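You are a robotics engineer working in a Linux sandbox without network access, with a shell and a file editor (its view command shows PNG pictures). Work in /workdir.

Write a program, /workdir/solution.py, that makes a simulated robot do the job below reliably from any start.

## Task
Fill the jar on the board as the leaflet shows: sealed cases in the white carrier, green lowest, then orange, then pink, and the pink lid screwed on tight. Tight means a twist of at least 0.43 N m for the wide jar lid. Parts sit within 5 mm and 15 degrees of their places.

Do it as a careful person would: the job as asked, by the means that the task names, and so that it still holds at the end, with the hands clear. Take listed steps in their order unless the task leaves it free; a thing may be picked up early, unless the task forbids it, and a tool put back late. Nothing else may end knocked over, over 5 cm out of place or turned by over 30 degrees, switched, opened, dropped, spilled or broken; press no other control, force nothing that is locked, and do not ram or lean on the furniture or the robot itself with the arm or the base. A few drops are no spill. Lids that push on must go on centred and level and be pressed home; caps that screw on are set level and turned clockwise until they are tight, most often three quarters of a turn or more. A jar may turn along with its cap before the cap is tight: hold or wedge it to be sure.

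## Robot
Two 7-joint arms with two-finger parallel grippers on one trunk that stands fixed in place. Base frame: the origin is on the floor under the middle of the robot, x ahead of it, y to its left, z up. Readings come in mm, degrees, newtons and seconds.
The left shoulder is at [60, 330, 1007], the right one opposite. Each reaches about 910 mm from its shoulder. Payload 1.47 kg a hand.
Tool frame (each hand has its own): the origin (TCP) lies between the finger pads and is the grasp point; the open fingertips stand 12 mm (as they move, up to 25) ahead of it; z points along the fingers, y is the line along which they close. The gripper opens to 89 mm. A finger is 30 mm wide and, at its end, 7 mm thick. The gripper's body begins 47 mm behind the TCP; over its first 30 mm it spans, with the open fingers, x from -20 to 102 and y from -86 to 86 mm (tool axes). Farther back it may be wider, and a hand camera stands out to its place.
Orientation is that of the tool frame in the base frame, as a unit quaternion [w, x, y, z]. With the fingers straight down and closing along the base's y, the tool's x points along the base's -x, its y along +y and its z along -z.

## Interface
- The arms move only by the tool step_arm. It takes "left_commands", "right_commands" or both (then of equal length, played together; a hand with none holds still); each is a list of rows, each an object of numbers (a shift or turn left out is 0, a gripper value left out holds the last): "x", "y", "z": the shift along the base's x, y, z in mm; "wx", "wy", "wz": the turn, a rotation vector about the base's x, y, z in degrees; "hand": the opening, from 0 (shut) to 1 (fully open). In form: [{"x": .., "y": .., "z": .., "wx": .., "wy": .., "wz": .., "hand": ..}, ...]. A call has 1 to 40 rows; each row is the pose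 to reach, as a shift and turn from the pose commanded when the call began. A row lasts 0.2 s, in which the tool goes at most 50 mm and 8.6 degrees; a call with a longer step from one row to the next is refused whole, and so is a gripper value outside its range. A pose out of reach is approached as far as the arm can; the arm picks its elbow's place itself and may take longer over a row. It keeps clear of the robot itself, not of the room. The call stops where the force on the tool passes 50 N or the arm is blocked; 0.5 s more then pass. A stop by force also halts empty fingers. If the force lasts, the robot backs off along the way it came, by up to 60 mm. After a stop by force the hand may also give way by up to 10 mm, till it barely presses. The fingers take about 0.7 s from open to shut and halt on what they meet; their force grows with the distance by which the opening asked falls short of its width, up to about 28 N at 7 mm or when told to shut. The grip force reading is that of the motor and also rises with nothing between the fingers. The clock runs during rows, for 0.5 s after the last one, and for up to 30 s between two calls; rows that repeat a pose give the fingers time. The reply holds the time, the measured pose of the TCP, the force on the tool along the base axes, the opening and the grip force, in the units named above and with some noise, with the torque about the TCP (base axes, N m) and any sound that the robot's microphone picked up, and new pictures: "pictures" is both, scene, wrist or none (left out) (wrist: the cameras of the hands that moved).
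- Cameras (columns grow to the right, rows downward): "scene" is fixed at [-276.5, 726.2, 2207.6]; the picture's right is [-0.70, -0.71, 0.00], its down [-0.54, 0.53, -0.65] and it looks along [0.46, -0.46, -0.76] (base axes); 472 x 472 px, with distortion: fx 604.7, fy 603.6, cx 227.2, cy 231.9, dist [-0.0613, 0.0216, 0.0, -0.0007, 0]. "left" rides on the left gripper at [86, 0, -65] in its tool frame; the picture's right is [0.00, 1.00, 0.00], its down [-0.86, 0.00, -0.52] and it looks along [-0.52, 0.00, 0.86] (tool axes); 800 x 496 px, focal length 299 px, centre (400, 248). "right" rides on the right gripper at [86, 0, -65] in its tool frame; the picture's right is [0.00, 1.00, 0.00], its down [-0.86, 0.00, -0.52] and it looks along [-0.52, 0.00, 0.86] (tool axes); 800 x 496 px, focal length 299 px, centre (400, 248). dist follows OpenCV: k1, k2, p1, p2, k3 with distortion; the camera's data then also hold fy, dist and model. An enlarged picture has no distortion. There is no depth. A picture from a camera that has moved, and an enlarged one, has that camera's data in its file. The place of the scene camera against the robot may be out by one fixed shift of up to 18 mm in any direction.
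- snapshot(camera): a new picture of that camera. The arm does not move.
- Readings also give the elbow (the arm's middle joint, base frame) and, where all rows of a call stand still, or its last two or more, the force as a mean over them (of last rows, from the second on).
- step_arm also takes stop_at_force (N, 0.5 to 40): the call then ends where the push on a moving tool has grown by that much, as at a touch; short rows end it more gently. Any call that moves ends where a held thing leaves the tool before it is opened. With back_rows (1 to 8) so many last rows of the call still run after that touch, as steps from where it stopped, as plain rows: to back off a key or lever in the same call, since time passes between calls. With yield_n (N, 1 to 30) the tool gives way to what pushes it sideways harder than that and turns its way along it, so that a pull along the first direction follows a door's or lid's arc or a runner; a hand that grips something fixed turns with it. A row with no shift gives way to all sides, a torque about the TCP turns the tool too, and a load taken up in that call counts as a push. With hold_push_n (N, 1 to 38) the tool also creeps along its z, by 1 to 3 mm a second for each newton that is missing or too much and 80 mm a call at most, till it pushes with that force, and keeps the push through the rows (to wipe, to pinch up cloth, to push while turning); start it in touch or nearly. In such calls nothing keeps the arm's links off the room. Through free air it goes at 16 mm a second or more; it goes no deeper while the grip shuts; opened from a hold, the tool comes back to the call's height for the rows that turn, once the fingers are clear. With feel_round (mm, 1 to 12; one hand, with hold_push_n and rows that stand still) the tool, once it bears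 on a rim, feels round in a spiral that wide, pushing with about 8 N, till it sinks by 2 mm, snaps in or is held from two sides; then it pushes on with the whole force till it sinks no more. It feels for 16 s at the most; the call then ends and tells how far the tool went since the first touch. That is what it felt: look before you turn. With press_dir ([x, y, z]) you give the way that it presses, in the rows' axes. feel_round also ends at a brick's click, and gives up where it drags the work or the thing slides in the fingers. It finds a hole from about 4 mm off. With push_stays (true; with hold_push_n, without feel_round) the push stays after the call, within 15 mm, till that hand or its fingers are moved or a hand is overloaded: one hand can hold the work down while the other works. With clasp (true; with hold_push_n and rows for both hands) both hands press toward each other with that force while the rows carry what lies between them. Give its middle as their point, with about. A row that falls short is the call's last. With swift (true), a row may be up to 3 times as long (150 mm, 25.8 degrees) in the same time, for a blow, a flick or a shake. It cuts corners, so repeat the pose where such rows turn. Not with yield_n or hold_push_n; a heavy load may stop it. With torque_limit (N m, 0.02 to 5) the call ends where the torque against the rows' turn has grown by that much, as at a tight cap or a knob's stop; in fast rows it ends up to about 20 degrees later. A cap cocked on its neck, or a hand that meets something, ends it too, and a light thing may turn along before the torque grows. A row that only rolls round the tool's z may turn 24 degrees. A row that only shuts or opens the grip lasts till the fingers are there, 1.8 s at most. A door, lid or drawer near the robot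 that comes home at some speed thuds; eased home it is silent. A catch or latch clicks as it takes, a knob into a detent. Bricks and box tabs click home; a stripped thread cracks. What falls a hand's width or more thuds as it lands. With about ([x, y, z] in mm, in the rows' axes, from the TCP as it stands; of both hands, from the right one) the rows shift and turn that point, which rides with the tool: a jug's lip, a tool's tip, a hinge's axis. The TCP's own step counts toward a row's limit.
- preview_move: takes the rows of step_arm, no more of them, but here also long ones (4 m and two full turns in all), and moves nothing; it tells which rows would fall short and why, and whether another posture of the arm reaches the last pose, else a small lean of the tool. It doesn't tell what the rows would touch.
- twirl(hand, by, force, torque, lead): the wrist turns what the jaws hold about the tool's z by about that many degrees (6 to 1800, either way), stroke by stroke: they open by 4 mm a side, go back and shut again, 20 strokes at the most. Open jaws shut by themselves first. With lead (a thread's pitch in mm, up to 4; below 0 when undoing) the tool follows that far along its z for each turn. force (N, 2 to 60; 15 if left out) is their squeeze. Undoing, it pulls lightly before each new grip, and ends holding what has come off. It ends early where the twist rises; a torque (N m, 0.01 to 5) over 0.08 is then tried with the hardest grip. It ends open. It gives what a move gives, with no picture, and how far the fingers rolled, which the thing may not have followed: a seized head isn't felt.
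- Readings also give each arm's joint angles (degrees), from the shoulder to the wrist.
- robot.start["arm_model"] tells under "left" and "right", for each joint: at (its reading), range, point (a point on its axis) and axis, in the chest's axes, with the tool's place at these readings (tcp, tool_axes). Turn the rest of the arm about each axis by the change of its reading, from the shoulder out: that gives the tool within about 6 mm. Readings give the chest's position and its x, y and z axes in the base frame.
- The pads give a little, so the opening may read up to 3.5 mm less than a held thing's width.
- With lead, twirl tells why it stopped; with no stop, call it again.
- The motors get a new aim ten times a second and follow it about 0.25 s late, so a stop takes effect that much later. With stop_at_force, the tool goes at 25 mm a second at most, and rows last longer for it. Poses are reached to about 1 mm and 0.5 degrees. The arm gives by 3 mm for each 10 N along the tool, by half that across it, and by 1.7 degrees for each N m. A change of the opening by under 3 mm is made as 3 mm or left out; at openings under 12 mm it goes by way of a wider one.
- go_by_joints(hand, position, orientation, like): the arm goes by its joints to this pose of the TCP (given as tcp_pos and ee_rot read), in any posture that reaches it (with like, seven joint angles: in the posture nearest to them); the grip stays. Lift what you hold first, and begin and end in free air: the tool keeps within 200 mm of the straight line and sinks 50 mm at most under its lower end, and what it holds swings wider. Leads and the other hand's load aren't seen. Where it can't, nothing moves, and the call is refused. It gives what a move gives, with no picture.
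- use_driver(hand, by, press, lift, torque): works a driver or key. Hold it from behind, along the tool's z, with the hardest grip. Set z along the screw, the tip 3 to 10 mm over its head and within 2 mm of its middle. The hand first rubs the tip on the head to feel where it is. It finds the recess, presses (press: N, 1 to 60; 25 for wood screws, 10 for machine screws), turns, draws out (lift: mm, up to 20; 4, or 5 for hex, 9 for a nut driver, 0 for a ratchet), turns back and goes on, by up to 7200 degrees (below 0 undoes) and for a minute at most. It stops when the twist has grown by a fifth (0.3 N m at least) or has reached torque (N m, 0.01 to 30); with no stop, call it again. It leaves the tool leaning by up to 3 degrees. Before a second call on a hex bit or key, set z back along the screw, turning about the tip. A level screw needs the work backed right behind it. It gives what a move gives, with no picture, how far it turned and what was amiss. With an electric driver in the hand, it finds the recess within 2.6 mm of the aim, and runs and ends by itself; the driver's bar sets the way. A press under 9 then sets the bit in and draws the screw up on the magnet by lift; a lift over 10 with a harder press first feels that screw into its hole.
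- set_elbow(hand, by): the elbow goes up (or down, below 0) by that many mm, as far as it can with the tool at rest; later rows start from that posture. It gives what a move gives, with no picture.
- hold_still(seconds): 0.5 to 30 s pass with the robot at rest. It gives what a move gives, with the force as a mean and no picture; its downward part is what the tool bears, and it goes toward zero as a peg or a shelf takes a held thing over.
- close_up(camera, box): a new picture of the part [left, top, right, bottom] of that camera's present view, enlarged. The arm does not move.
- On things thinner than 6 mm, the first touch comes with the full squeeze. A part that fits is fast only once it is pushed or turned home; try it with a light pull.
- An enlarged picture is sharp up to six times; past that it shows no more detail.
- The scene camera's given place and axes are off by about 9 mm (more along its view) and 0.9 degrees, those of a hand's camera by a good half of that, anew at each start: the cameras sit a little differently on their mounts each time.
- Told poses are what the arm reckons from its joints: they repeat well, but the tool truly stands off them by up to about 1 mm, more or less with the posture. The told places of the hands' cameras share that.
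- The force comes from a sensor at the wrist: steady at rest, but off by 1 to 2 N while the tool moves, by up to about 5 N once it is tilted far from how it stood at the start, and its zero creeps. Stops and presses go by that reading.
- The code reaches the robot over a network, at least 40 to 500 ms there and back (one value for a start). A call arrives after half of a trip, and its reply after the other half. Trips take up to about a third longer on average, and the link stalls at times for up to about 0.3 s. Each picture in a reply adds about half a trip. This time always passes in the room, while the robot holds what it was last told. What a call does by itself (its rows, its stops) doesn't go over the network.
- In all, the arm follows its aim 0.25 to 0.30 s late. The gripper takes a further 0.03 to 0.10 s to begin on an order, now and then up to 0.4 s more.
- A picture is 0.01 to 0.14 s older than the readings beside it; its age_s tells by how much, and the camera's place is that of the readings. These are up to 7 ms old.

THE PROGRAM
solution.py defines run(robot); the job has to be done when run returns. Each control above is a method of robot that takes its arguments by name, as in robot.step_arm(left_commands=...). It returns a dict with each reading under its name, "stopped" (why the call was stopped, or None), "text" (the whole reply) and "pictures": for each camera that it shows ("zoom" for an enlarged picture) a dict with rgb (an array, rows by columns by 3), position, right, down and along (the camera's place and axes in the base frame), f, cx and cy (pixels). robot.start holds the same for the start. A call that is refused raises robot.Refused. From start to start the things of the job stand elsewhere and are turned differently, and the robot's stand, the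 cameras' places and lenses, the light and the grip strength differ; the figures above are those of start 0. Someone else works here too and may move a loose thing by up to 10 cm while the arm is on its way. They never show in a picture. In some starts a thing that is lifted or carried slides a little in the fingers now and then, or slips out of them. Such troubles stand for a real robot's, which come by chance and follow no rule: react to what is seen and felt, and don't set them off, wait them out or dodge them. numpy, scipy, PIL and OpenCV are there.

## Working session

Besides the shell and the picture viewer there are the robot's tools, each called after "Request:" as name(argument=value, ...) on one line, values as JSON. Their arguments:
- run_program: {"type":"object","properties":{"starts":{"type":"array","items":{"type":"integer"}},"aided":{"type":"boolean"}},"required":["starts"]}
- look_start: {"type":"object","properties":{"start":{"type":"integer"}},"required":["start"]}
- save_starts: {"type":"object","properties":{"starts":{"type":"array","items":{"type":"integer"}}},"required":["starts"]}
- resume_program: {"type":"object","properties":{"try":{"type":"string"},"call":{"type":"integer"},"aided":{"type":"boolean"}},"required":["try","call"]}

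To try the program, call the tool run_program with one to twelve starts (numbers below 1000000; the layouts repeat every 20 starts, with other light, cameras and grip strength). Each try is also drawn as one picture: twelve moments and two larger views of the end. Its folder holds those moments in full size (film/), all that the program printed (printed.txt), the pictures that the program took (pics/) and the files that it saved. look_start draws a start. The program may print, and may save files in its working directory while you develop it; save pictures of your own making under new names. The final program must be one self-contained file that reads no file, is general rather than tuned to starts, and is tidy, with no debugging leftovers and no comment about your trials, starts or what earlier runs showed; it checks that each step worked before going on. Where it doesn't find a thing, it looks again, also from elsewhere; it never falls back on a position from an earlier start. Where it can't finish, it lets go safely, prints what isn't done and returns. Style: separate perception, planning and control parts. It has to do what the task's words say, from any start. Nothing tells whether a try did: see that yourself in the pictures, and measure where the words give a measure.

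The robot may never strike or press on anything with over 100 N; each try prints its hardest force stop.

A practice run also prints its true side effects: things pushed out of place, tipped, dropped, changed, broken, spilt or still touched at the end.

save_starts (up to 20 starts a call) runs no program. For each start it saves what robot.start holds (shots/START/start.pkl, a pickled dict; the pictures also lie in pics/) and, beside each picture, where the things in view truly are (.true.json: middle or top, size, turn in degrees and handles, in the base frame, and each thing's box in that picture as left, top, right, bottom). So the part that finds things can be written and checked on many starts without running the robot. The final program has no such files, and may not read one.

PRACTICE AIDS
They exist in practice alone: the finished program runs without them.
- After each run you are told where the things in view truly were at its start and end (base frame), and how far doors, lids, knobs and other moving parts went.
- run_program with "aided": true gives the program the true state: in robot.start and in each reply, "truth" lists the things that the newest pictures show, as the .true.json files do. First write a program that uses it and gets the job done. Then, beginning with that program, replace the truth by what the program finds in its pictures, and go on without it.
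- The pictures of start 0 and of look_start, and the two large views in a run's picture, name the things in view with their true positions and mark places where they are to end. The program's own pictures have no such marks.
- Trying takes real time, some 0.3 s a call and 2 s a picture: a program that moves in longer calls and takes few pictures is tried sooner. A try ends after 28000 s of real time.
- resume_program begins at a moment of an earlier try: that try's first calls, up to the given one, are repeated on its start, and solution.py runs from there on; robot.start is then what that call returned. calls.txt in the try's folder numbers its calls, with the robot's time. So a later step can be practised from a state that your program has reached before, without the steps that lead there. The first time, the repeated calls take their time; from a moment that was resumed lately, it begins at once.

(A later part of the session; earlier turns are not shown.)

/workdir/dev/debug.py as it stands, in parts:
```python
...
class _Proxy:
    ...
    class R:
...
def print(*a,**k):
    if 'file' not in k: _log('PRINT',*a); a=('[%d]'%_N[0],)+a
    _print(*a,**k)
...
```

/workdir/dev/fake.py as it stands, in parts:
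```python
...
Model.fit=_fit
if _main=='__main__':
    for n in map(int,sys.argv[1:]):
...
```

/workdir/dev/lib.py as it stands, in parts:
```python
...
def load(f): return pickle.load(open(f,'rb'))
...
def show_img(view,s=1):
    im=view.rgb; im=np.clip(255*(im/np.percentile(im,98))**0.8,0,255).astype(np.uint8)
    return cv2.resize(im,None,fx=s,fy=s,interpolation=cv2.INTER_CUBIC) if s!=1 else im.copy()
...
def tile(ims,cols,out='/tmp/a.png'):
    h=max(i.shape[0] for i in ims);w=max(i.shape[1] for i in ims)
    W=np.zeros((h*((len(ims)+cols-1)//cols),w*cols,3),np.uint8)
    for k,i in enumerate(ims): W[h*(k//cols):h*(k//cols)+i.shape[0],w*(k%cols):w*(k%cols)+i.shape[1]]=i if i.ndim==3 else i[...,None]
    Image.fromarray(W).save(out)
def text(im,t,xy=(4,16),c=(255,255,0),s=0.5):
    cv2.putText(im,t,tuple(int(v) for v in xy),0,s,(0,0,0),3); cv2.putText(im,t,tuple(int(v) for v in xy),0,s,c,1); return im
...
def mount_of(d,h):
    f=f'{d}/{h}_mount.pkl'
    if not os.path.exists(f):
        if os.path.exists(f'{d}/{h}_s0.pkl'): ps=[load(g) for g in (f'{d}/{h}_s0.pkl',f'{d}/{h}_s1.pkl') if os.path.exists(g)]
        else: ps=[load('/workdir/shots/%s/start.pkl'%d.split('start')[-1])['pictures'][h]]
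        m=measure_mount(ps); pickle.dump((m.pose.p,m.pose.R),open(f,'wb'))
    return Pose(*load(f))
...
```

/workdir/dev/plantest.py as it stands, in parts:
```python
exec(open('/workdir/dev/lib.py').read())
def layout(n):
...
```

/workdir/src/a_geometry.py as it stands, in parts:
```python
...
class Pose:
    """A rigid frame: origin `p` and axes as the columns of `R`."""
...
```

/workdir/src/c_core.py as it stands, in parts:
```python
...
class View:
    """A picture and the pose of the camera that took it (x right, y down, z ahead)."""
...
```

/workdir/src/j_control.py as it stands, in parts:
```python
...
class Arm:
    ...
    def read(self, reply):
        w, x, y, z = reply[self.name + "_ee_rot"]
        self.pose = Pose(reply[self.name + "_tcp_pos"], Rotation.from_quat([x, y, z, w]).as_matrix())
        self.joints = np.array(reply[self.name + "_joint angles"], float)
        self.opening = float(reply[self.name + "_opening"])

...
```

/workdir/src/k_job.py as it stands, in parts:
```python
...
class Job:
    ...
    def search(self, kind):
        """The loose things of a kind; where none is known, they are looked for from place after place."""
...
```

Request:
run_program(starts=[43,45,51,48])

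```text
start 43: the program ran to its end; ended at 328 s after 189 calls; force stops 0; side effects: wide jar lid is still touched; picture: runs/011_start43/film.png
truly, at the start (base frame, mm): case carrier middle [312.0, 87.0, 805.0], turned 89.0 degrees; sealed case middle [501.0, 232.0, 770.0], turned 52.0 degrees; sealed case middle [425.0, 241.0, 770.0], turned -141.0 degrees; sealed case middle [276.0, -55.0, 765.0], turned -79.0 degrees; sealed case middle [413.0, 172.0, 770.0], turned 108.0 degrees; sealed case middle [384.0, -14.0, 770.0], turned -46.0 degrees; sealed case middle [421.0, -88.0, 770.0], turned -178.0 degrees; sealed case middle [478.0, 353.0, 765.0], turned 109.0 degrees; sealed case middle [487.0, -94.0, 770.0], turned 163.0 degrees; sealed case middle [284.0, 194.0, 767.0], turned 125.0 degrees; wide jar lid middle [455.0, -231.0, 780.0], turned 97.0 degrees; wide jar middle [487.0, 60.0, 810.0], turned -90.0 degrees; case lid middle [603.0, 392.0, 769.0], turned to -0.0 degrees (shut 0.0, open 170.0); jar board middle [427.0, 60.0, 759.0], turned -90.0 degrees; spare case middle [603.0, 392.0, 759.0], turned -96.0 degrees; case lid middle [655.0, 385.0, 769.0], turned to -0.0 degrees (shut 0.0, open 170.0)
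truly, at the end (base frame, mm): case carrier middle [486.0, 59.0, 809.0], turned 59.0 degrees; sealed case middle [499.0, 34.0, 778.0], turned 29.0 degrees; sealed case middle [501.0, 84.0, 778.0], turned 137.0 degrees; sealed case middle [459.0, 60.0, 778.0], turned -90.0 degrees; sealed case middle [500.0, 37.0, 796.0], turned 29.0 degrees; sealed case middle [501.0, 83.0, 796.0], turned 146.0 degrees; sealed case middle [460.0, 56.0, 796.0], turned -90.0 degrees; sealed case middle [500.0, 84.0, 813.0], turned 149.0 degrees; sealed case middle [458.0, 60.0, 813.0], turned -90.0 degrees; sealed case middle [499.0, 36.0, 813.0], turned 30.0 degrees; wide jar lid middle [487.0, 60.0, 871.0], turned 63.0 degrees; wide jar middle [487.0, 60.0, 810.0], turned -90.0 degrees; jar board middle [427.0, 60.0, 759.0], turned -90.0 degrees; jar lid middle [655.0, 2.0, 859.0], turned -160.0 degrees; knobbed jar middle [655.0, 2.0, 800.0], turned -160.0 degrees; case lid middle [744.0, 37.0, 784.0], turned to -0.0 degrees (shut 0.0, open 170.0)
truly, parts that move: case lid turns from 0 (shut) to 170 (open) degrees: -0 at the start, -0 to -0 on the way, -0 at the end; case lid turns from 0 (shut) to 170 (open) degrees: -0 at the start, -0 to -0 on the way, -0 at the end; case lid turns from 0 (shut) to 170 (open) degrees: -0 at the start, -0 to -0 on the way, -0 at the end; case lid turns from 0 (shut) to 170 (open) degrees: -0 at the start, -0 to -0 on the way, -0 at the end
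[44] a green case does not seem to sit in its place
calls 189 robot s 327.6 real s 791

start 45: the program ran to its end; ended at 496 s after 235 calls; force stops 0; side effects: wide jar lid is still touched; picture: runs/011_start45/film.png
truly, at the start (base frame, mm): case carrier middle [305.0, 60.0, 805.0], turned -60.0 degrees; sealed case middle [496.0, 310.0, 770.0], turned 92.0 degrees; sealed case middle [476.0, 174.0, 770.0], turned -82.0 degrees; sealed case middle [478.0, -43.0, 770.0], turned -89.0 degrees; sealed case middle [284.0, 215.0, 770.0], turned -141.0 degrees; sealed case middle [414.0, 215.0, 770.0], turned -5.0 degrees; sealed case middle [282.0, -201.0, 770.0], turned 58.0 degrees; sealed case middle [378.0, 339.0, 770.0], turned 78.0 degrees; sealed case middle [318.0, -100.0, 770.0], turned 66.0 degrees; sealed case middle [343.0, 192.0, 770.0], turned 0.0 degrees; wide jar lid middle [419.0, -226.0, 781.0], turned -116.0 degrees; jar leaflet middle [620.0, -275.0, 883.0], turned -90.0 degrees; wide jar middle [437.0, 60.0, 810.0], turned -90.0 degrees; jar lid middle [605.0, 2.0, 859.0], turned -160.0 degrees; jar board middle [377.0, 60.0, 759.0], turned -90.0 degrees; knobbed jar middle [605.0, 2.0, 800.0], turned -160.0 degrees
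truly, at the end (base frame, mm): case carrier middle [439.0, 58.0, 810.0], turned -56.0 degrees; sealed case middle [448.0, 84.0, 778.0], turned 155.0 degrees; sealed case middle [413.0, 57.0, 778.0], turned -87.0 degrees; sealed case middle [454.0, 35.0, 778.0], turned 40.0 degrees; sealed case middle [448.0, 83.0, 796.0], turned 156.0 degrees; sealed case middle [454.0, 35.0, 796.0], turned 34.0 degrees; sealed case middle [410.0, 56.0, 796.0], turned -86.0 degrees; sealed case middle [411.0, 56.0, 814.0], turned -87.0 degrees; sealed case middle [451.0, 83.0, 814.0], turned 152.0 degrees; wide jar lid middle [438.0, 59.0, 871.0], turned -145.0 degrees; wide jar middle [438.0, 59.0, 810.0], turned -90.0 degrees; jar board middle [377.0, 60.0, 759.0], turned -90.0 degrees; jar lid middle [605.0, 2.0, 859.0], turned -160.0 degrees; knobbed jar middle [605.0, 2.0, 800.0], turned -160.0 degrees; case lid middle [694.0, 37.0, 784.0], turned to -0.0 degrees (shut 0.0, open 170.0); earplug middle [693.0, 44.0, 775.0], turned -177.0 degrees
truly, parts that move: case lid turns from 0 (shut) to 170 (open) degrees: -0 at the start, -0 to -0 on the way, -0 at the end; case lid turns from 0 (shut) to 170 (open) degrees: -0 at the start, -0 to -0 on the way, -0 at the end; case lid turns from 0 (shut) to 170 (open) degrees: -0 at the start, -0 to -0 on the way, -0 at the end; case lid turns from 0 (shut) to 170 (open) degrees: -0 at the start, -0 to -0 on the way, -0 at the end
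[45] a green case does not seem to sit in its place
[79] Trying again: the green case is no longer where it was seen.
[88] Trying again: the green case is no longer where it was seen.
[97] Trying again: the green case is no longer where it was seen.
[154] Trying again: the orange case is no longer where it was seen.
calls 235 robot s 495.9 real s 1119

start 51: the program ran to its end; ended at 441 s after 257 calls; force stops 0; side effects: wide jar lid is still touched; picture: runs/011_start51/film.png
truly, at the start (base frame, mm): case carrier middle [556.0, -18.0, 805.0], turned 176.0 degrees; sealed case middle [704.0, 228.0, 770.0], turned 156.0 degrees; sealed case middle [609.0, 230.0, 770.0], turned -113.0 degrees; sealed case middle [512.0, -241.0, 770.0], turned -80.0 degrees; sealed case middle [591.0, 80.0, 770.0], turned 96.0 degrees; sealed case middle [648.0, 102.0, 770.0], turned -104.0 degrees; sealed case middle [493.0, -159.0, 770.0], turned -164.0 degrees; sealed case middle [482.0, 111.0, 766.0], turned 90.0 degrees; sealed case middle [737.0, 66.0, 770.0], turned -82.0 degrees; sealed case middle [713.0, 145.0, 770.0], turned -165.0 degrees; wide jar lid middle [676.0, -208.0, 782.0], turned -63.0 degrees; jar board middle [627.0, -40.0, 759.0], turned -90.0 degrees; wide jar middle [687.0, -40.0, 810.0], turned -90.0 degrees
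truly, at the end (base frame, mm): case carrier middle [686.0, -37.0, 809.0], turned 60.0 degrees; sealed case middle [659.0, -38.0, 778.0], turned -89.0 degrees; sealed case middle [698.0, -13.0, 778.0], turned 148.0 degrees; sealed case middle [699.0, -60.0, 778.0], turned 33.0 degrees; sealed case middle [657.0, -38.0, 796.0], turned -95.0 degrees; sealed case middle [699.0, -13.0, 796.0], turned 152.0 degrees; sealed case middle [699.0, -62.0, 796.0], turned 24.0 degrees; sealed case middle [700.0, -61.0, 813.0], turned 30.0 degrees; sealed case middle [658.0, -37.0, 813.0], turned -89.0 degrees; sealed case middle [699.0, -13.0, 813.0], turned 150.0 degrees; wide jar lid middle [687.0, -39.0, 871.0], turned -33.0 degrees; wide jar middle [687.0, -39.0, 810.0], turned -90.0 degrees; jar board middle [627.0, -40.0, 759.0], turned -90.0 degrees; jar lid middle [855.0, -98.0, 859.0], turned -160.0 degrees; knobbed jar middle [855.0, -98.0, 800.0], turned -160.0 degrees; case lid middle [944.0, -63.0, 784.0], turned to -0.0 degrees (shut 0.0, open 170.0)
truly, parts that move: case lid turns from 0 (shut) to 170 (open) degrees: -0 at the start, -0 to -0 on the way, -0 at the end; case lid turns from 0 (shut) to 170 (open) degrees: -0 at the start, -0 to -0 on the way, -0 at the end; case lid turns from 0 (shut) to 170 (open) degrees: -0 at the start, -0 to -0 on the way, -0 at the end; case lid turns from 0 (shut) to 170 (open) degrees: -0 at the start, -0 to -0 on the way, -0 at the end
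[181] Trying again: the pink case is no longer where it was seen.
calls 257 robot s 440.7 real s 1057

start 48: the program ran to its end; ended at 284 s after 192 calls; force stops 0; side effects: wide jar lid is still touched; picture: runs/011_start48/film.png
truly, at the start (base frame, mm): case carrier middle [266.0, -9.0, 805.0], turned -5.0 degrees; sealed case middle [229.0, 154.0, 765.0], turned 177.0 degrees; sealed case middle [355.0, 163.0, 770.0], turned 99.0 degrees; sealed case middle [268.0, -136.0, 770.0], turned 77.0 degrees; sealed case middle [330.0, 259.0, 770.0], turned 129.0 degrees; sealed case middle [430.0, 173.0, 770.0], turned -156.0 degrees; sealed case middle [302.0, -230.0, 770.0], turned -93.0 degrees; sealed case middle [457.0, 266.0, 770.0], turned -38.0 degrees; sealed case middle [247.0, -254.0, 770.0], turned 120.0 degrees; sealed case middle [523.0, 201.0, 766.0], turned -42.0 degrees; wide jar lid middle [420.0, -203.0, 782.0], turned -18.0 degrees; wide jar middle [437.0, 10.0, 810.0], turned -90.0 degrees; jar board middle [377.0, 10.0, 759.0], turned -90.0 degrees; jar lid middle [605.0, -48.0, 859.0], turned -160.0 degrees; case lid middle [553.0, 342.0, 769.0], turned to -0.0 degrees (shut 0.0, open 170.0); spare case middle [553.0, 342.0, 759.0], turned -96.0 degrees
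truly, at the end (base frame, mm): case carrier middle [438.0, 11.0, 809.0], turned -60.0 degrees; sealed case middle [453.0, 34.0, 778.0], turned 151.0 degrees; sealed case middle [411.0, 11.0, 778.0], turned -88.0 degrees; sealed case middle [453.0, 34.0, 796.0], turned 148.0 degrees; sealed case middle [453.0, 35.0, 813.0], turned 150.0 degrees; wide jar lid middle [438.0, 10.0, 871.0], turned -18.0 degrees; wide jar middle [438.0, 10.0, 810.0], turned -90.0 degrees; jar board middle [377.0, 10.0, 759.0], turned -90.0 degrees; jar lid middle [605.0, -48.0, 859.0], turned -160.0 degrees; knobbed jar middle [605.0, -48.0, 800.0], turned -160.0 degrees; case lid middle [694.0, -13.0, 784.0], turned to -0.0 degrees (shut 0.0, open 170.0); earplug middle [693.0, -6.0, 775.0], turned -177.0 degrees; earplug middle [694.0, -19.0, 775.0], turned 3.0 degrees; earplug middle [686.0, -11.0, 758.0], turned -81.0 degrees; earplug middle [689.0, -52.0, 775.0], turned -79.0 degrees; earplug case middle [694.0, -13.0, 773.0], turned -90.0 degrees
truly, parts that move: case lid turns from 0 (shut) to 170 (open) degrees: -0 at the start, -0 to -0 on the way, -0 at the end; case lid turns from 0 (shut) to 170 (open) degrees: -0 at the start, -0 to -0 on the way, -0 at the end; case lid turns from 0 (shut) to 170 (open) degrees: -0 at the start, -0 to -0 on the way, -0 at the end; case lid turns from 0 (shut) to 170 (open) degrees: -0 at the start, -0 to -0 on the way, -0 at the end
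calls 192 robot s 284.1 real s 691
```

```bash
cd /workdir; sed -n 1,112p runs/011_start43/log.txt | grep -v 'pose drift' | cut -c1-210
```

```text
[  1   1.5] r go_b  [ 329.8 -170.2 1100.3] err [-0.2 -0.2  0.3  0.  -0.2 -0.1] open 88.7 F [0.2, 0.0, 0.0] T [0.0, 0.02, 0.0] j7 -150  
[  2   3.3] l go_b  [ 330.2  169.8 1099.6] err [ 0.2 -0.2 -0.4 -0.  -0.1 -0. ] open 88.7 F [0.0, 0.1, 0.1] T [-0.02, 0.01, 0.0] j7 -150  
[  3   3.3]    measure_mount sup 0.95 [-3.7 -3.6 -3. ] yaw -0.0 tilt 0.3
[  4   3.3]    measure_mount sup 0.95 [0.8 1.5 2.4] yaw 0.1 tilt 0.1
[  4   3.3]    find_board sup 0.55 [487.3  60.4 758.4] yaw -0.1 tilt 0.0
[  4   3.3] ===== survey
[  5   8.3] r go_b  [ 279.7 -390.3 1280. ] err [-0.3 -0.3  0.   0.2  0.1 -0.2] open 88.7 F [0.0, 0.0, -0.2] T [0.01, 0.01, 0.0] j7 -118  
[  6   9.9] l go_b  [ 438.   191.2 1007.8] err [ 0.4  0.7 -0.6 -0.1  0.2  0. ] open 88.7 F [0.4, 0.2, 0.8] T [-0.02, 0.02, 0.01] j7 -159  
[  7   9.9]    measure_mount sup 0.95 [-3.6 -3.3 -3.1] yaw 0.0 tilt 0.4
[  9  12.9] l go_b  [ 280.   390.3 1280. ] err [ 0.   0.3  0.  -0.1 -0.1  0.1] open 88.7 F [0.0, 0.4, 0.1] T [-0.05, 0.0, 0.0] j7 -119  
[ 10  14.8] r go_b  [ 436.3  -68.6 1007.2] err [-0.7  0.9 -1.2 -0.2  0.2 -0. ] open 88.7 F [-0.1, 0.6, -0.1] T [-0.07, -0.01, 0.01] j7 -158  
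[ 11  14.8]    measure_mount sup 0.96 [0.8 1.5 2.4] yaw 0.1 tilt 0.2
[ 12  14.8]    fit_jar sup 0.46 [486.2  59.9 760. ] yaw -0.2 tilt 0.0
[ 12  14.8]    fit_jar sup 0.56 [486.4  60.  759.7] yaw 0.1 tilt 0.0
[ 12  14.8]    spot carrier sup 0.74 [311.   86.7 760.5] yaw 89.2 tilt 0.0 rested [310.9  86.4 759.7] 
[ 12  14.8]    spot green sup 0.60 [505.8 234.8 757.6] yaw -33.8 tilt 14.7 rested [499.3 232.2 773. ] seal 0.32
[ 12  14.8]    spot green sup 0.76 [425.7 241.9 764.9] yaw 128.5 tilt 4.3 rested [424.9 241.1 768.8] seal 0.46
[ 12  14.8]    spot green sup 0.81 [275.2 -55.  764.6] yaw -169.3 tilt 19.7 rested [274.7 -56.3 762.7] seal 0.46
[ 12  14.8]    spot orange sup 0.80 [411.7 172.1 771.1] yaw 18.7 tilt 2.8 rested [412.1 172.  768.8] seal 0.53
[ 12  14.8]    spot orange sup 0.79 [420.1 -89.8 767. ] yaw 91.9 tilt 1.0 rested [419.8 -88.3 768.8] seal 1.09
[ 12  14.8]    spot orange sup 0.77 [383.3 -18.7 762.3] yaw -136.7 tilt 1.1 rested [383.  -14.7 768.8] seal 0.51
[ 12  14.8]    spot pink sup 0.79 [478.6 354.2 762. ] yaw 20.9 tilt 21.0 rested [478.  353.2 763.8] seal 0.43
[ 12  14.8]    spot pink sup 0.85 [487.2 -97.2 764.9] yaw 73.0 tilt 0.6 rested [485.8 -94.  768.8] seal 0.75
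[ 12  14.8]    spot pink sup 0.78 [282.  195.  762.7] yaw 38.1 tilt 25.2 rested [282.6 194.9 765. ] seal 0.79
[ 12  14.8]    spot carrier sup 0.49 [311.   89.4 757.8] yaw 87.2 tilt 0.0 rested [311.4  88.4 759.7] 
[ 12  14.8]    spot lid sup 0.82 [ 454.  -227.5  759. ] yaw -0.0 tilt 9.7 rested [ 454.1 -227.7  758.7] 
[ 12  14.8]    spot green sup 0.56 [503.9 240.1 761.7] yaw -38.8 tilt 5.0 rested [501.  233.1 768.8] seal 0.37
[ 12  14.8]    spot green sup 0.68 [424.9 240.4 769.7] yaw 125.2 tilt 7.0 rested [425.1 241.3 768.8] seal 0.47
[ 12  14.8]    spot green sup 0.55 [275.8 -55.3 764.9] yaw -169.1 tilt 19.1 rested [275.  -55.1 762.3] seal 0.56
[ 12  14.8]    spot orange sup 0.82 [413.1 173.7 767. ] yaw 19.1 tilt 3.1 rested [412.8 172.2 768.8] seal 0.59
[ 12  14.8]    spot orange sup 0.77 [421.2 -88.1 767.6] yaw 91.7 tilt 4.4 rested [421.  -88.1 768.8] seal 0.57
[ 12  14.8]    spot orange sup 0.84 [383.7 -13.4 768.8] yaw -137.2 tilt 6.5 rested [383.7 -13.4 768.8] seal 0.61
[ 12  14.8]    spot pink sup 0.65 [483.5 372.7 750.1] yaw 31.5 tilt 22.5 rested [478.6 353.6 764.3] seal -0.02
[ 12  14.8]    spot pink sup 0.85 [489.  -94.8 763.4] yaw 72.0 tilt 1.5 rested [486.9 -94.6 768.8] seal 0.54
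[ 12  14.8]    spot pink sup 0.62 [278.4 212.9 745.3] yaw 49.8 tilt 15.8 rested [283.2 197.1 763.8] seal 0.46
[ 12  14.8] ===== place_carrier
[ 12  14.8]    plan knob_move 0.2s ('right', 'carrier', '[311.4  88.4 759.7] yaw 87.2 tilt 0.0', 'grip', 'slant 0', 'bay', None, 'goal', '[486.4  60.  763.7] yaw 60.1 tilt 0.0')
[ 13  31.3] r go_b  [311.   88.7 973.1] err [-0.4  0.3  0.5  0.   0.2  0.2] open 88.7 F [0.1, -0.2, 0.0] T [0.04, 0.01, -0.01] j7 152  
[ 14  32.7] r step  [311.2  88.6 973. ] err [-0.2  0.2  0.4  0.   0.3  0.2] open 34.0 F [0.2, -0.3, -0.2] T [0.05, 0.02, -0.01] j7 152  
[ 15  32.7]    spot carrier sup 0.61 [311.9  87.9 759.9] yaw 87.8 tilt 0.0 rested [311.9  88.  759.7] 
[ 15  32.7]    spot orange sup 0.79 [413.6 173.3 768. ] yaw 18.7 tilt 3.1 rested [413.3 172.8 768.8] seal 0.51
[ 15  32.7]    spot orange sup 0.69 [386.1 -14.6 764.4] yaw -137.6 tilt 5.0 rested [384.8 -14.2 768.8] seal 0.73
[ 15  32.7]    spot pink sup 0.72 [283.5 204.3 754.3] yaw 40.6 tilt 22.9 rested [284.3 197.5 764. ] seal 0.45
[ 15  32.7]    plan knob_move 0.1s ('right', 'carrier', '[311.9  88.  759.7] yaw 87.8 tilt 0.0', 'grip', 'slant 0', 'bay', None, 'goal', '[486.4  60.  763.7] yaw 60.1 tilt 0.0')
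[ 16  36.7] r step  [312.3  88.  886.5] err [ 0.4  0.  -0.1 -0.   0.   0.1] open 34.0 F [0.1, 0.1, 0.0] T [0.01, 0.0, -0.01] j7 153  
[ 17  36.7]    fit ['carrier'] sup 0.71 [312.   87.1 761. ] yaw 89.0 tilt 0.1 moved [ 0.  -0.8  1.3 -0.  -0.   1.2]
[ 18  38.2] r step  [311.8  86.8 876. ] err [-0.2 -0.3  0.1  0.1 -0.1 -0.1] open 34.0 F [0.3, 0.2, -0.1] T [-0.02, 0.04, 0.0] j7 152  
[ 19  39.8] r step touch [311.9  86.8 858.1] err [-0.1 -0.3  0.2  0.1 -0.1 -0.1] open 34.0 F [0.0, 0.1, 0.2] T [0.0, 0.0, 0.0] j7 152  
[ 20  41.0] r step  [311.8  86.8 858.3] err [-0.2 -0.3  0.4  0.1 -0.1 -0.1] open 15.6 F [0.0, 0.1, 0.3] T [0.0, 0.02, 0.0] j7 152  
[ 21  43.0] r step  [311.7  87.7 972.7] err [-0.2 -0.3  0.1  0.   0.3 -0.1] open 15.6 F [-0.1, -0.1, -0.7] T [0.01, -0.02, 0.0] j7 152  
[ 22  45.4] r go_b  [485.1  60.4 972.9] err [-1.3  0.4  0.3 -0.1 -0.1  0.1] open 15.6 F [-0.1, 0.1, -0.3] T [0.01, -0.03, 0.0] j7 162  
[ 23  45.4]    fit ['carrier'] sup 0.57 [-1.  -0.4 97.4] yaw -154.9 tilt 179.6 moved [-1.  -0.4  0.4  0.4  0.1 -0.9]
[ 23  45.4]    fit_jar sup 0.44 [486.6  60.  759.5] yaw 0.1 tilt 0.0
[ 24  47.8] r step  [486.2  58.9 959.7] err [-0.   0.1 -0.2 -0.  -0.  -0.1] open 15.6 F [0.0, 0.0, -0.5] T [0.01, -0.01, -0.01] j7 163  
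[ 25  53.0] r step touch [486.4  59.3 862. ] err [ 0.2  0.5  2.6  0.1 -0.1 -0. ] open 15.6 F [0.0, 0.0, 0.4] T [0.04, -0.01, 0.01] j7 163 stopped in row 21 (right hand): the force on the tool changed by as much
[ 26  54.6] r step  [486.4  59.3 862. ] err [0. 0. 0. 0. 0. 0.] open 34.0 F [0.0, 0.0, 0.1] T [0.0, 0.0, 0.0] j7 163  
[ 27  56.0] r step  [485.4  59.5 924.1] err [-1.  -0.5 -0.4 -0.1 -0.1  0.1] open 34.0 F [0.0, 0.2, -0.3] T [-0.02, 0.01, 0.0] j7 162  
[ 28  56.0]    fit ['carrier'] sup 0.70 [486.4  60.  763.9] yaw 59.3 tilt 0.0 moved [-0.2 -0.   0.5 -0.  -0.  -0.9]
[ 28  56.0] ===== pack_case 0
[ 28  56.0]    plan case_move 0.1s ('right', 'green', '[425.1 241.3 768.8] yaw 125.2 tilt 0.0', 'grip', 0, 'bay', 0, 'goal', '[500.4  83.6 776. ] yaw 59.3 tilt 0.0')
[ 29  62.2] r go_b  [427.3 238.1 924.2] err [-0.1  0.  -0.3 -0.1 -0.1 -0.1] open 34.0 F [0.0, 0.1, -0.1] T [-0.02, 0.0, 0.0] j7 -67  
[ 30  63.4] r step  [427.3 237.9 924.6] err [-0.1 -0.2  0.1 -0.1 -0.1 -0.1] open 44.9 F [0.1, 0.1, 0.1] T [-0.01, 0.02, 0.0] j7 -67  
[ 31  63.4]    spot green sup 0.81 [501.1 231.  768.4] yaw -39.5 tilt 2.5 rested [501.  231.1 768.6] seal 0.58
[ 31  63.4]    spot green sup 0.79 [424.5 240.3 769.4] yaw 129.0 tilt 1.3 rested [424.7 240.1 768.6] seal 0.64
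[ 31  63.4]    spot orange sup 0.84 [412.4 171.7 769.7] yaw 17.9 tilt 0.7 rested [412.5 171.  768.6] seal 0.58
[ 31  63.4]    spot pink sup 0.73 [282.6 193.2 764.7] yaw 38.0 tilt 26.1 rested [282.8 193.3 765.1] seal 1.40
[ 31  63.4]    spot pink sup 0.81 [477.8 352.  765. ] yaw 17.7 tilt 22.6 rested [478.4 352.3 763.7] seal 0.72
[ 31  63.4]    plan case_move 0.0s ('right', 'green', '[424.7 240.1 768.6] yaw 129.0 tilt 0.0', 'grip', 0, 'bay', 0, 'goal', '[500.4  83.6 776. ] yaw 59.3 tilt 0.0')
[ 32  66.7] r step  [427.2 237.7 823.2] err [-0.   0.8  1.1  0.  -0.3 -0.2] open 44.9 F [0.1, 0.1, 0.6] T [-0.01, 0.0, -0.02] j7 -70  
[ 33  66.7]    fit ['green'] sup 0.84 [425.  240.3 769.8] yaw 129.1 tilt 0.3 moved [ 0.3  0.3  1.2 -0.3 -0.1  0. ]
[ 34  68.1] r step  [427.8 237.4 811.6] err [ 0.3  0.2  0.3 -0.  -0.1 -0.2] open 44.9 F [-0.2, -0.1, 0.1] T [0.02, -0.03, 0.0] j7 -71  
[ 35  69.8] r step touch [427.4 237.4 793. ] err [-0.1  0.2 -0.3 -0.  -0.1 -0.2] open 44.9 F [-0.1, 0.1, 0.0] T [-0.01, -0.01, 0.0] j7 -71  
[ 36  71.2] r step  [427.6 237.5 793.4] err [ 0.1  0.3  0.1 -0.  -0.1 -0.3] open 35.4 F [-0.1, 0.1, 0.5] T [0.01, -0.02, 0.0] j7 -71  
[ 37  73.3] r step  [427.3 237.2 925.2] err [ 0.1  0.3  0.7 -0.  -0.1 -0.2] open 35.4 F [0.2, -0.1, 0.4] T [0.02, 0.02, 0.0] j7 -71  
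[ 38  75.6] r go_b  [498.4  79.5 924.3] err [ 0.  -0.7 -0.2  0.1  0.2  0.1] open 35.4 F [-0.3, 0.1, -0.1] T [-0.01, -0.04, 0.0] j7 -16  
[ 39  75.6]    fit ['green'] sup 0.86 [ 3.7  0.  23.5] yaw -129.0 tilt 179.4 moved [-0.3  0.   0.   0.3 -0.6  0.2]
[ 39  75.6]    fit ['carrier'] sup 0.74 [485.1  58.7 764.7] yaw 59.1 tilt 0.0 moved [-1.2 -1.3  0.8  0.   0.  -0.2]
[ 40  77.3] r step  [497.1  78.8 894.5] err [-0.1 -0.2 -0.6  0.1  0.2  0.2] open 35.4 F [0.0, 0.1, 0.1] T [-0.01, 0.0, 0.0] j7 -16  
[ 41  80.5] r step touch [496.8  78.7 835.3] err [-0.4 -0.3 -0.2  0.1  0.2  0.2] open 35.4 F [0.0, 0.2, 0.0] T [-0.03, 0.0, 0.0] j7 -16  
[ 42  81.7] r step  [497.5  79.6 835.6] err [0.3 0.6 0.1 0.1 0.2 0.2] open 38.8 F [-0.2, 0.1, -0.1] T [0.0, -0.03, 0.01] j7 -16  
[ 43  83.5] r step  [498.5  79.5 924.3] err [ 0.1 -0.7 -0.2  0.3  0.   0.2] open 38.8 F [0.1, 0.2, 0.0] T [-0.01, 0.02, 0.0] j7 -16  
[ 44  83.5]    fit ['green'] sup 0.17 [499.4  81.4 777.1] yaw 57.6 tilt 0.3 moved [ 0.2 -0.9  0.2  0.3  0.1 -1.5]
[ 44  83.5] PRINT a green case does not seem to sit in its place
[ 44  83.5] ===== pack_case 0
[ 44  83.5]    plan case_move 0.1s ('right', 'green', '[275.  -55.1 762.3] yaw -169.1 tilt 19.1', 'grip', 0, 'bay', 1, 'goal', '[457.6  59.1 776.8] yaw 179.1 tilt 0.0')
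[ 45  87.6] r go_b  [278.6 -54.3 924.5] err [-0.4  0.   0.  -0.1  0.2 -0.2] open 38.8 F [-0.3, 0.0, 0.0] T [0.01, -0.03, 0.0] j7 -139  
[ 46  89.2] r step  [278.9 -54.1 924.6] err [-0.1  0.2  0.1 -0.   0.1 -0. ] open 44.9 F [0.0, 0.3, 0.1] T [-0.04, 0.0, 0.0] j7 -139  
[ 47  89.2]    spot green sup 0.85 [275.5 -56.  765.5] yaw -168.2 tilt 20.1 rested [276.5 -55.8 762.9] seal 0.63
[ 47  89.2]    spot orange sup 0.72 [385.5 -14.2 767.7] yaw -135.8 tilt 0.6 rested [384.7 -14.5 768.6] seal 0.92
[ 47  89.2]    plan case_move 0.0s ('right', 'green', '[276.5 -55.8 762.9] yaw -168.2 tilt 20.1', 'grip', 0, 'bay', 1, 'goal', '[457.6  59.1 776.8] yaw 179.1 tilt 0.0')
[ 48  92.0] r step  [261.7 -53.2 814.2] err [-0.2  0.2 -0.3 -0.2  0.2 -0.1] open 44.9 F [-0.2, 0.0, -0.2] T [0.01, -0.03, 0.01] j7 -101  
[ 49  92.0]    fit ['green'] sup 0.80 [276.3 -55.5 764.1] yaw -168.1 tilt 21.0 moved [-0.1  0.3  1.1  1.7 -1.1  0.4]
[ 50  93.5] r step  [265.2 -54.2 804.2] err [ 0.1  0.5 -0.   0.2 -0.   0.1] open 44.9 F [-0.1, 0.0, 0.1] T [0.01, 0.0, 0.01] j7 -95  
[ 51  95.0] r step touch [270.9 -54.8 787.1] err [-0.7 -0.1 -0.3  0.2 -0.   0. ] open 44.9 F [-0.4, 0.0, 0.2] T [0.02, -0.03, 0.01] j7 -87  
[ 52  96.2] r step  [271.5 -54.4 787.4] err [-0.1  0.3 -0.   0.2 -0.   0. ] open 34.7 F [-0.4, -0.3, 0.1] T [0.05, -0.04, 0.02] j7 -87  
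[ 53  98.3] r step  [279.9 -54.9 924.7] err [-0.5  0.1  0.2  0.  -0.2  0.2] open 34.7 F [-0.4, 0.1, 0.1] T [-0.01, -0.06, 0.01] j7 -140  
```

```bash
cd /workdir; grep -v 'pose drift' runs/011_start45/log.txt | awk -F'[][]' '{split($2,a," "); if (a[1]>=68 && a[1]<=80) print}' | cut -c1-170; echo; grep -v 'pose drift' runs/011_start45/log.txt | awk -F'[][]' '{split($2,a," "); if (a[1]>=150 && a[1]<=154) print}' | cut -c1-170; echo; grep -v 'pose drift' runs/011_start51/log.txt | awk -F'[][]' '{split($2,a," "); if (a[1]>=176 && a[1]<=181) print}' | cut -c1-170; ls runs/011_start45/pics | head -30 | tr '\n' ' '
```

```text
[ 68 140.4] l step touch [478.9 -42.8 794.6] err [ 0.4  0.1 -0.6 -0.   0.2 -0.1] open 44.7 F [-0.4, 0.0, -0.1] T [0.0, -0.06, 0.0] j7 -46  
[ 69 141.8] l step  [478.9 -42.8 794.8] err [ 0.4  0.1 -0.4 -0.   0.2 -0.1] open 34.8 F [-0.2, -0.1, 0.0] T [0.01, -0.05, -0.01] j7 -46  
[ 70 143.9] l step  [478.3 -41.6 925.8] err [-0.2  0.4  0.7  0.2  0.1  0.1] open 34.8 F [-0.3, -0.1, -0.1] T [0.01, -0.04, 0.0] j7 -49  
[ 71 147.3] l go_b  [300.8  58.7 925. ] err [-0.3  0.2 -0.1  0.1 -0.1 -0.1] open 34.8 F [-0.1, -0.1, -0.1] T [0.01, -0.03, 0.0] j7 -161  
[ 72 149.3] l step  [301.3  58.4 804.2] err [ 0.2 -0.1 -0.4  0.1 -0.1 -0.1] open 34.8 F [-0.4, 0.2, 0.0] T [-0.03, -0.07, 0.0] j7 -161  
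[ 73 150.9] l step touch [301.3  59.1 798.4] err [ 0.2  0.6  5.3 -0.  -0.1 -0. ] open 34.8 F [-0.4, 0.1, 0.3] T [0.0, -0.07, 0.0] j7 -161 stopped in row 3 (left hand): th
[ 74 152.3] l step  [301.4  59.  798.4] err [ 0.1 -0.1  0.   0.   0.   0. ] open 44.7 F [-0.4, 0.0, 0.0] T [0.0, -0.05, 0.0] j7 -161  
[ 75 154.5] l step  [300.2  58.1 925.7] err [-0.9 -0.4  0.6 -0.1 -0.2 -0.1] open 44.7 F [-0.2, 0.0, -0.2] T [0.01, -0.05, -0.01] j7 -161  
[ 75 154.5]    plan case_move 0.1s ('left', 'green', '[301.3  59.1 773. ] yaw 60.0 tilt 0.1', 'grip', 0, 'bay', 2, 'goal', '[455.   36.7 776.9] yaw -56.8 tilt 0.0')
[ 76 161.1] l go_b  [299.5  55.9 925.2] err [ 0.2  0.3  0.1 -0.1  0.1 -0.2] open 44.7 F [-0.4, 0.1, -0.1] T [-0.01, -0.06, -0.01] j7 109  
[ 77 161.1]    spot green sup 0.69 [299.7  55.2 764.8] yaw 59.3 tilt 23.4 rested [301.5  58.6 775.1] seal 0.40
[ 77 161.1]    plan case_move 0.6s ('left', 'green', '[301.5  58.6 775.1] yaw 59.3 tilt 23.4', 'grip', 'slant 15', 'bay', None, 'goal', '[301.1  58.5 769.2] yaw 0.0 tilt 
[ 78 165.1] l step  [309.3  63.  829.5] err [ 0.1  0.  -0.3 -0.1  0.1  0.1] open 44.7 F [-0.3, 0.0, 0.0] T [0.0, -0.05, 0.0] j7 92  
[ 79 165.1]    fit ['green'] sup 0.38 [302.   59.6 773. ] yaw 58.8 tilt 22.8 moved [ 0.5  1.  -2.1 -1.  -2.1  0. ]
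[ 79 165.1] PRINT Trying again: the green case is no longer where it was seen.
[ 79 165.1] ===== recover
[ 80 167.9] l step  [313.2  65.6 924.8] err [-0.1  0.3 -0.3 -0.1 -0.   0.1] open 44.7 F [-0.3, 0.1, -0.3] T [-0.02, -0.04, 0.0] j7 97  
[ 80 167.9] ===== pack_case 0

[150 327.9] l go_b  [410.8 219.9 925.6] err [-0.1  0.2  0.5 -0.  -0.2 -0.1] open 38.7 F [-0.3, 0.0, 0.0] T [0.0, -0.06, 0.0] j7 106  
[151 329.3] l step  [410.9 219.8 924.5] err [-0.   0.1 -0.6  0.1 -0.2 -0.3] open 44.7 F [-0.3, 0.0, 0.0] T [0.0, -0.05, 0.0] j7 106  
[152 329.3]    spot orange sup 0.81 [414.  214.1 770.1] yaw -94.6 tilt 0.7 rested [414.  213.7 769.2] seal 0.53
[152 329.3]    spot pink sup 0.73 [341.9 189.2 766.8] yaw -89.9 tilt 1.9 rested [342.6 190.4 769.2] seal 0.56
[152 329.3]    plan case_move 0.1s ('left', 'orange', '[414.  213.7 769.2] yaw -94.6 tilt 0.0', 'grip', 2, 'bay', 2, 'goal', '[454.9  36.7 795.7] yaw -56.8 tilt 0.0')
[153 332.9] l step  [414.3 218.1 822. ] err [-0.   0.4 -0.7  0.2  0.2 -0.2] open 44.7 F [-0.4, 0.1, -0.3] T [-0.01, -0.06, 0.01] j7 103  
[154 332.9]    fit ['orange'] sup 0.03 [413.8 213.5 769.4] yaw -94.6 tilt 0.1 moved [-0.1 -0.2  0.2  0.  -0.1 -0. ]
[154 332.9] PRINT Trying again: the orange case is no longer where it was seen.
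[154 332.9] ===== recover

[176 306.5]    fit ['pink'] sup 0.67 [700.1 -62.1 812.7] yaw -59.8 tilt 0.4 moved [ 0.4 -0.6 -0.4 -0.2 -0.3  0.1]
[176 306.5] ===== pack_case 2
[176 306.5]    plan case_move 0.2s ('left', 'pink', '[711.7 144.7 769.7] yaw 107.3 tilt 0.0', 'grip', 0, 'bay', 2, 'goal', '[658.4 -37.8 813.1] yaw -179.9 tilt 0.0')
[177 312.1] r go_b  [ 280.  -390.4 1279.9] err [ 0.  -0.4 -0.1  0.  -0.2  0. ] open 38.9 F [0.4, 0.1, -0.2] T [-0.01, 0.07, -0.01] j7 -119  
[178 317.7] l go_b  [712.8 140.1 926.7] err [-0.1 -0.8  1.1 -0.  -0.3  0.1] open 44.8 F [-0.2, 0.8, 0.9] T [-0.11, 0.01, -0.01] j7 122  
[179 317.7]    spot pink sup 0.84 [737.4  63.6 766.7] yaw -170.8 tilt 1.0 rested [736.8  65.7 769.7] seal 0.51
[179 317.7]    spot pink sup 0.81 [712.7 143.9 767.9] yaw 105.5 tilt 0.7 rested [712.5 144.5 769.7] seal 0.71
[179 317.7]    plan case_move 0.1s ('left', 'pink', '[712.5 144.5 769.7] yaw 105.5 tilt 0.0', 'grip', 0, 'bay', 2, 'goal', '[658.4 -37.8 813.1] yaw -179.9 tilt 0.0')
[180 320.4] l step  [713.4 140.4 823.3] err [-0.2 -0.3  0.1  0.1  0.1  0.1] open 44.8 F [0.2, 0.4, 0.1] T [-0.07, 0.02, -0.01] j7 121  
[181 320.4]    fit ['pink'] sup 0.00 [712.5 144.5 769.7] yaw 105.5 tilt 0.1 moved [-0.1 -0.1  0.   0.1  0.   0. ]
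[181 320.4] PRINT Trying again: the pink case is no longer where it was seen.
[181 320.4] ===== recover
000_left.json 000_left.png 000_right.json 000_right.png 000_scene.json 000_scene.png 003_left.json 003_left.png 004_right.json 004_right.png 009_left.json 009_left.png 010_zoom.json 010_zoom.png 014_right.json 014_right.png 015_zoom.json 015_zoom.png 019_right.json 019_right.png 022_zoom.json 022_zoom.png 029_zoom.json 029_zoom.png 036_zoom.json 036_zoom.png 042_left.json 042_left.png 044_zoom.json 044_zoom.png 
```

```bash
cd /workdir; cat > dev/logs.py <<'E'
import re,sys,glob
# supports of the fits by kind and occasion
import numpy as np,collections
S=collections.defaultdict(list)
for d in sys.argv[1:]:
    L=[l for l in open(d+'/log.txt') if 'pose drift' not in l]
    for i,l in enumerate(L):
        m=re.search(r"fit \['(\w+)'\] sup ([\d.]+) \[([^\]]*)\]",l)
        if m:
            p=np.array(m[3].split(),float); k=m[1]
            j=i
            while 'open' not in L[j]: j-=1
            op=float(re.search(r'open ([\d.]+)',L[j])[1])
            occ='hand' if np.linalg.norm(p)<150 else 'seat' if 37.5<op<41 and k!='carrier' else 'with case' if k=='carrier' and 34.3<op<37 else 'lying'
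            S[k,occ].append(float(m[2]))
        m=re.search(r"(fit_jar|find_board|measure_mount) sup ([\d.]+)",l)
        if m: S[m[1],''].append(float(m[2]))
for k in sorted(S):
    v=np.sort(S[k]); print(k,len(v),'low',v[:8],'median %.2f'%np.median(v))
E
python3 dev/logs.py runs/011_*
```

```text
('carrier', 'hand') 4 low [0.52 0.57 0.57 0.79] median 0.57
('carrier', 'lying') 8 low [0.58 0.62 0.65 0.69 0.7  0.7  0.71 0.76] median 0.69
('carrier', 'with case') 36 low [0.49 0.53 0.54 0.54 0.55 0.55 0.56 0.56] median 0.66
('find_board', '') 4 low [0.34 0.47 0.53 0.55] median 0.50
('fit_jar', '') 16 low [0.35 0.37 0.37 0.38 0.38 0.39 0.4  0.44] median 0.45
('green', 'hand') 12 low [0.7  0.71 0.73 0.74 0.75 0.78 0.79 0.82] median 0.79
('green', 'lying') 19 low [0.38 0.38 0.39 0.52 0.74 0.76 0.76 0.76] median 0.79
('green', 'seat') 12 low [0.17 0.25 0.62 0.62 0.63 0.64 0.64 0.65] median 0.64
('lid', 'hand') 4 low [0.53 0.58 0.6  0.62] median 0.59
('lid', 'lying') 4 low [0.52 0.69 0.73 0.76] median 0.71
('measure_mount', '') 19 low [0.82 0.93 0.93 0.93 0.94 0.94 0.94 0.94] median 0.94
('orange', 'hand') 12 low [0.79 0.82 0.82 0.84 0.86 0.87 0.88 0.89] median 0.88
('orange', 'lying') 14 low [0.03 0.76 0.82 0.86 0.86 0.89 0.9  0.9 ] median 0.90
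('orange', 'seat') 12 low [0.39 0.77 0.78 0.79 0.81 0.81 0.81 0.82] median 0.81
('pink', 'hand') 12 low [0.71 0.73 0.75 0.76 0.76 0.76 0.77 0.82] median 0.77
('pink', 'lying') 16 low [0.   0.76 0.82 0.82 0.82 0.84 0.84 0.85] median 0.85
('pink', 'seat') 12 low [0.67 0.69 0.71 0.72 0.72 0.72 0.72 0.74] median 0.72
```

```bash
cd /workdir; head -14 runs/011_start45/calls.txt | cut -c1-150; cat > dev/see.py <<'E'
exec(open('/workdir/dev/lib.py').read())
def replies(d):
    out=[]
    with open(d+'/replies.pkl','rb') as f:
        while True:
            try: out.append(pickle.load(f))
            except EOFError: return out
def picture(R,n):
    p=dict(list(R[n][2]['pictures'].values())[0]); p['rgb']=cv2.imdecode(p['rgb'],-1); return p
def rundir(a): return a if '/' in a else sorted(glob.glob('/workdir/runs/*_start'+a))[-1]
if __name__=='__main__':
    ims=[]; cols=3; sc=0.66
    for a in sys.argv[1:]:
        if a[0]=='c': cols=int(a[1:]); continue
        if a[0]=='s': sc=float(a[1:]); continue
        d,ns=a.split(':'); R=replies(rundir(d))
        for n in ns.split(','):
            im=show_img(View(picture(R,int(n)),Pose())); ims.append(text(cv2.resize(im,None,fx=sc,fy=sc,interpolation=cv2.INTER_AREA),f'{d}:{n}'))
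    tile(ims,cols)
E
python3 dev/see.py 45:77,79,154 51:179,181 43:44
```

```text
1 1.7 s go_by_joints
2 3.8 s go_by_joints
3 4.4 s snapshot
4 5.4 s snapshot
5 9.6 s go_by_joints
6 11.2 s go_by_joints
7 11.6 s snapshot
8 12.7 s close_up
9 15.1 s go_by_joints
10 17.4 s go_by_joints
11 17.8 s snapshot
12 18.8 s close_up
13 34.2 s go_by_joints
14 35.8 s step_arm
```

View /tmp/a.png

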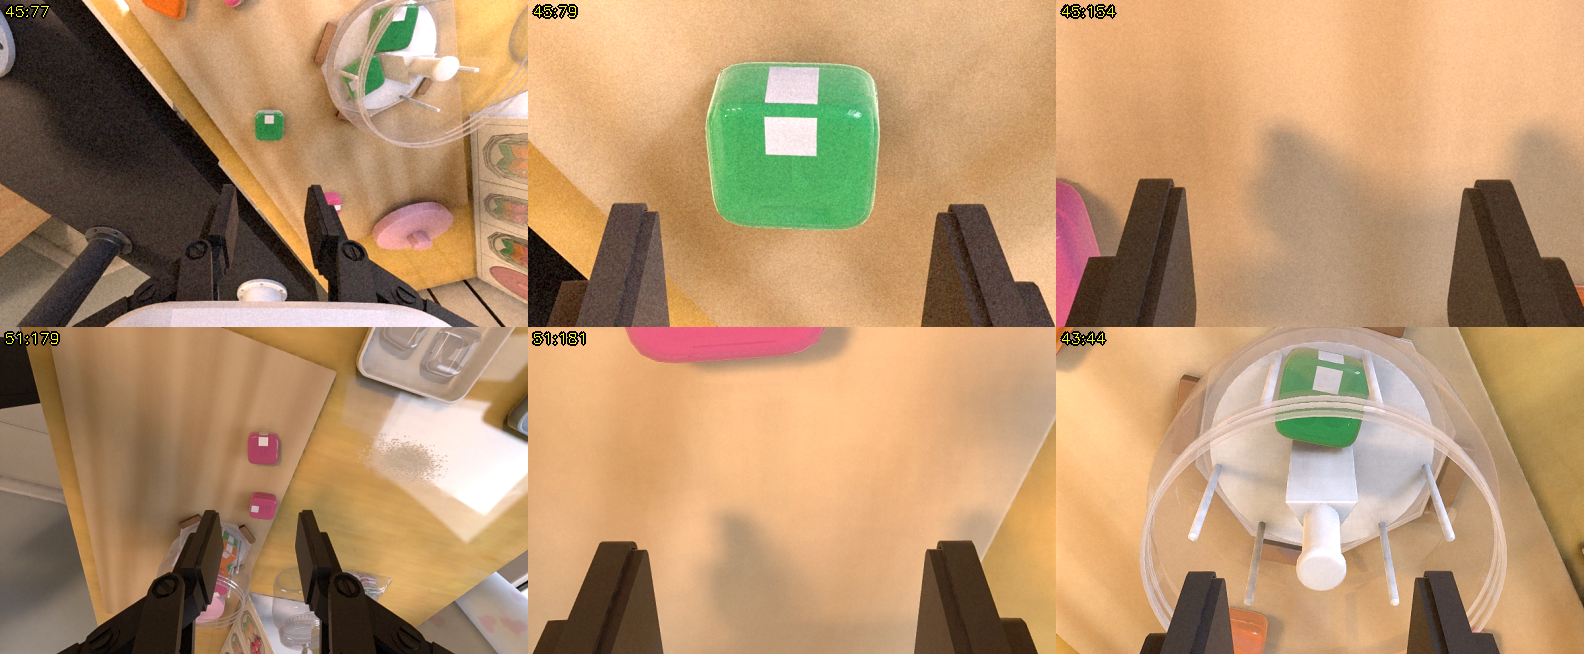

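```bash
cd /workdir; ls runs/002_start1 runs/003_start1 pics | tr '\n' ' ' | cut -c1-1500
```

```text
pics:  runs/002_start1: calls.txt film film.png jar.png leaf.png leaf1.png leaf2.png leaf3.png pics printed.txt solution.py  runs/003_start1: calls.txt car0.pkl car0.png car1.pkl car1.png car2.pkl car2.png car3.pkl car3.png car4.pkl car4.png carz0.pkl carz0.png carz1.pkl carz1.png carz2.pkl carz2.png carz3.pkl carz3.png carz4.pkl carz4.png film film.png leaf.pkl leaf.png leaf0.pkl leaf0.png leaf1.pkl leaf1.png leaf2.pkl leaf2.png leaf3.pkl leaf3.png leaf4.pkl leaf4.png leaf5.pkl leaf5.png leaf6.pkl leaf6.png leaf7.pkl leaf7.png pics printed.txt solution.py 
```

```bash
cd /workdir; python3 - <<'E'
exec(open('dev/lib.py').read())
ims=[cv2.resize(np.array(Image.open(f'runs/003_start1/leaf{n}.png').convert('RGB')),None,fx=.62,fy=.62,interpolation=cv2.INTER_AREA) for n in ['',0,1,2,3,4,5,6,7]]
tile(ims,3)
E
```

```text
(no output)
```

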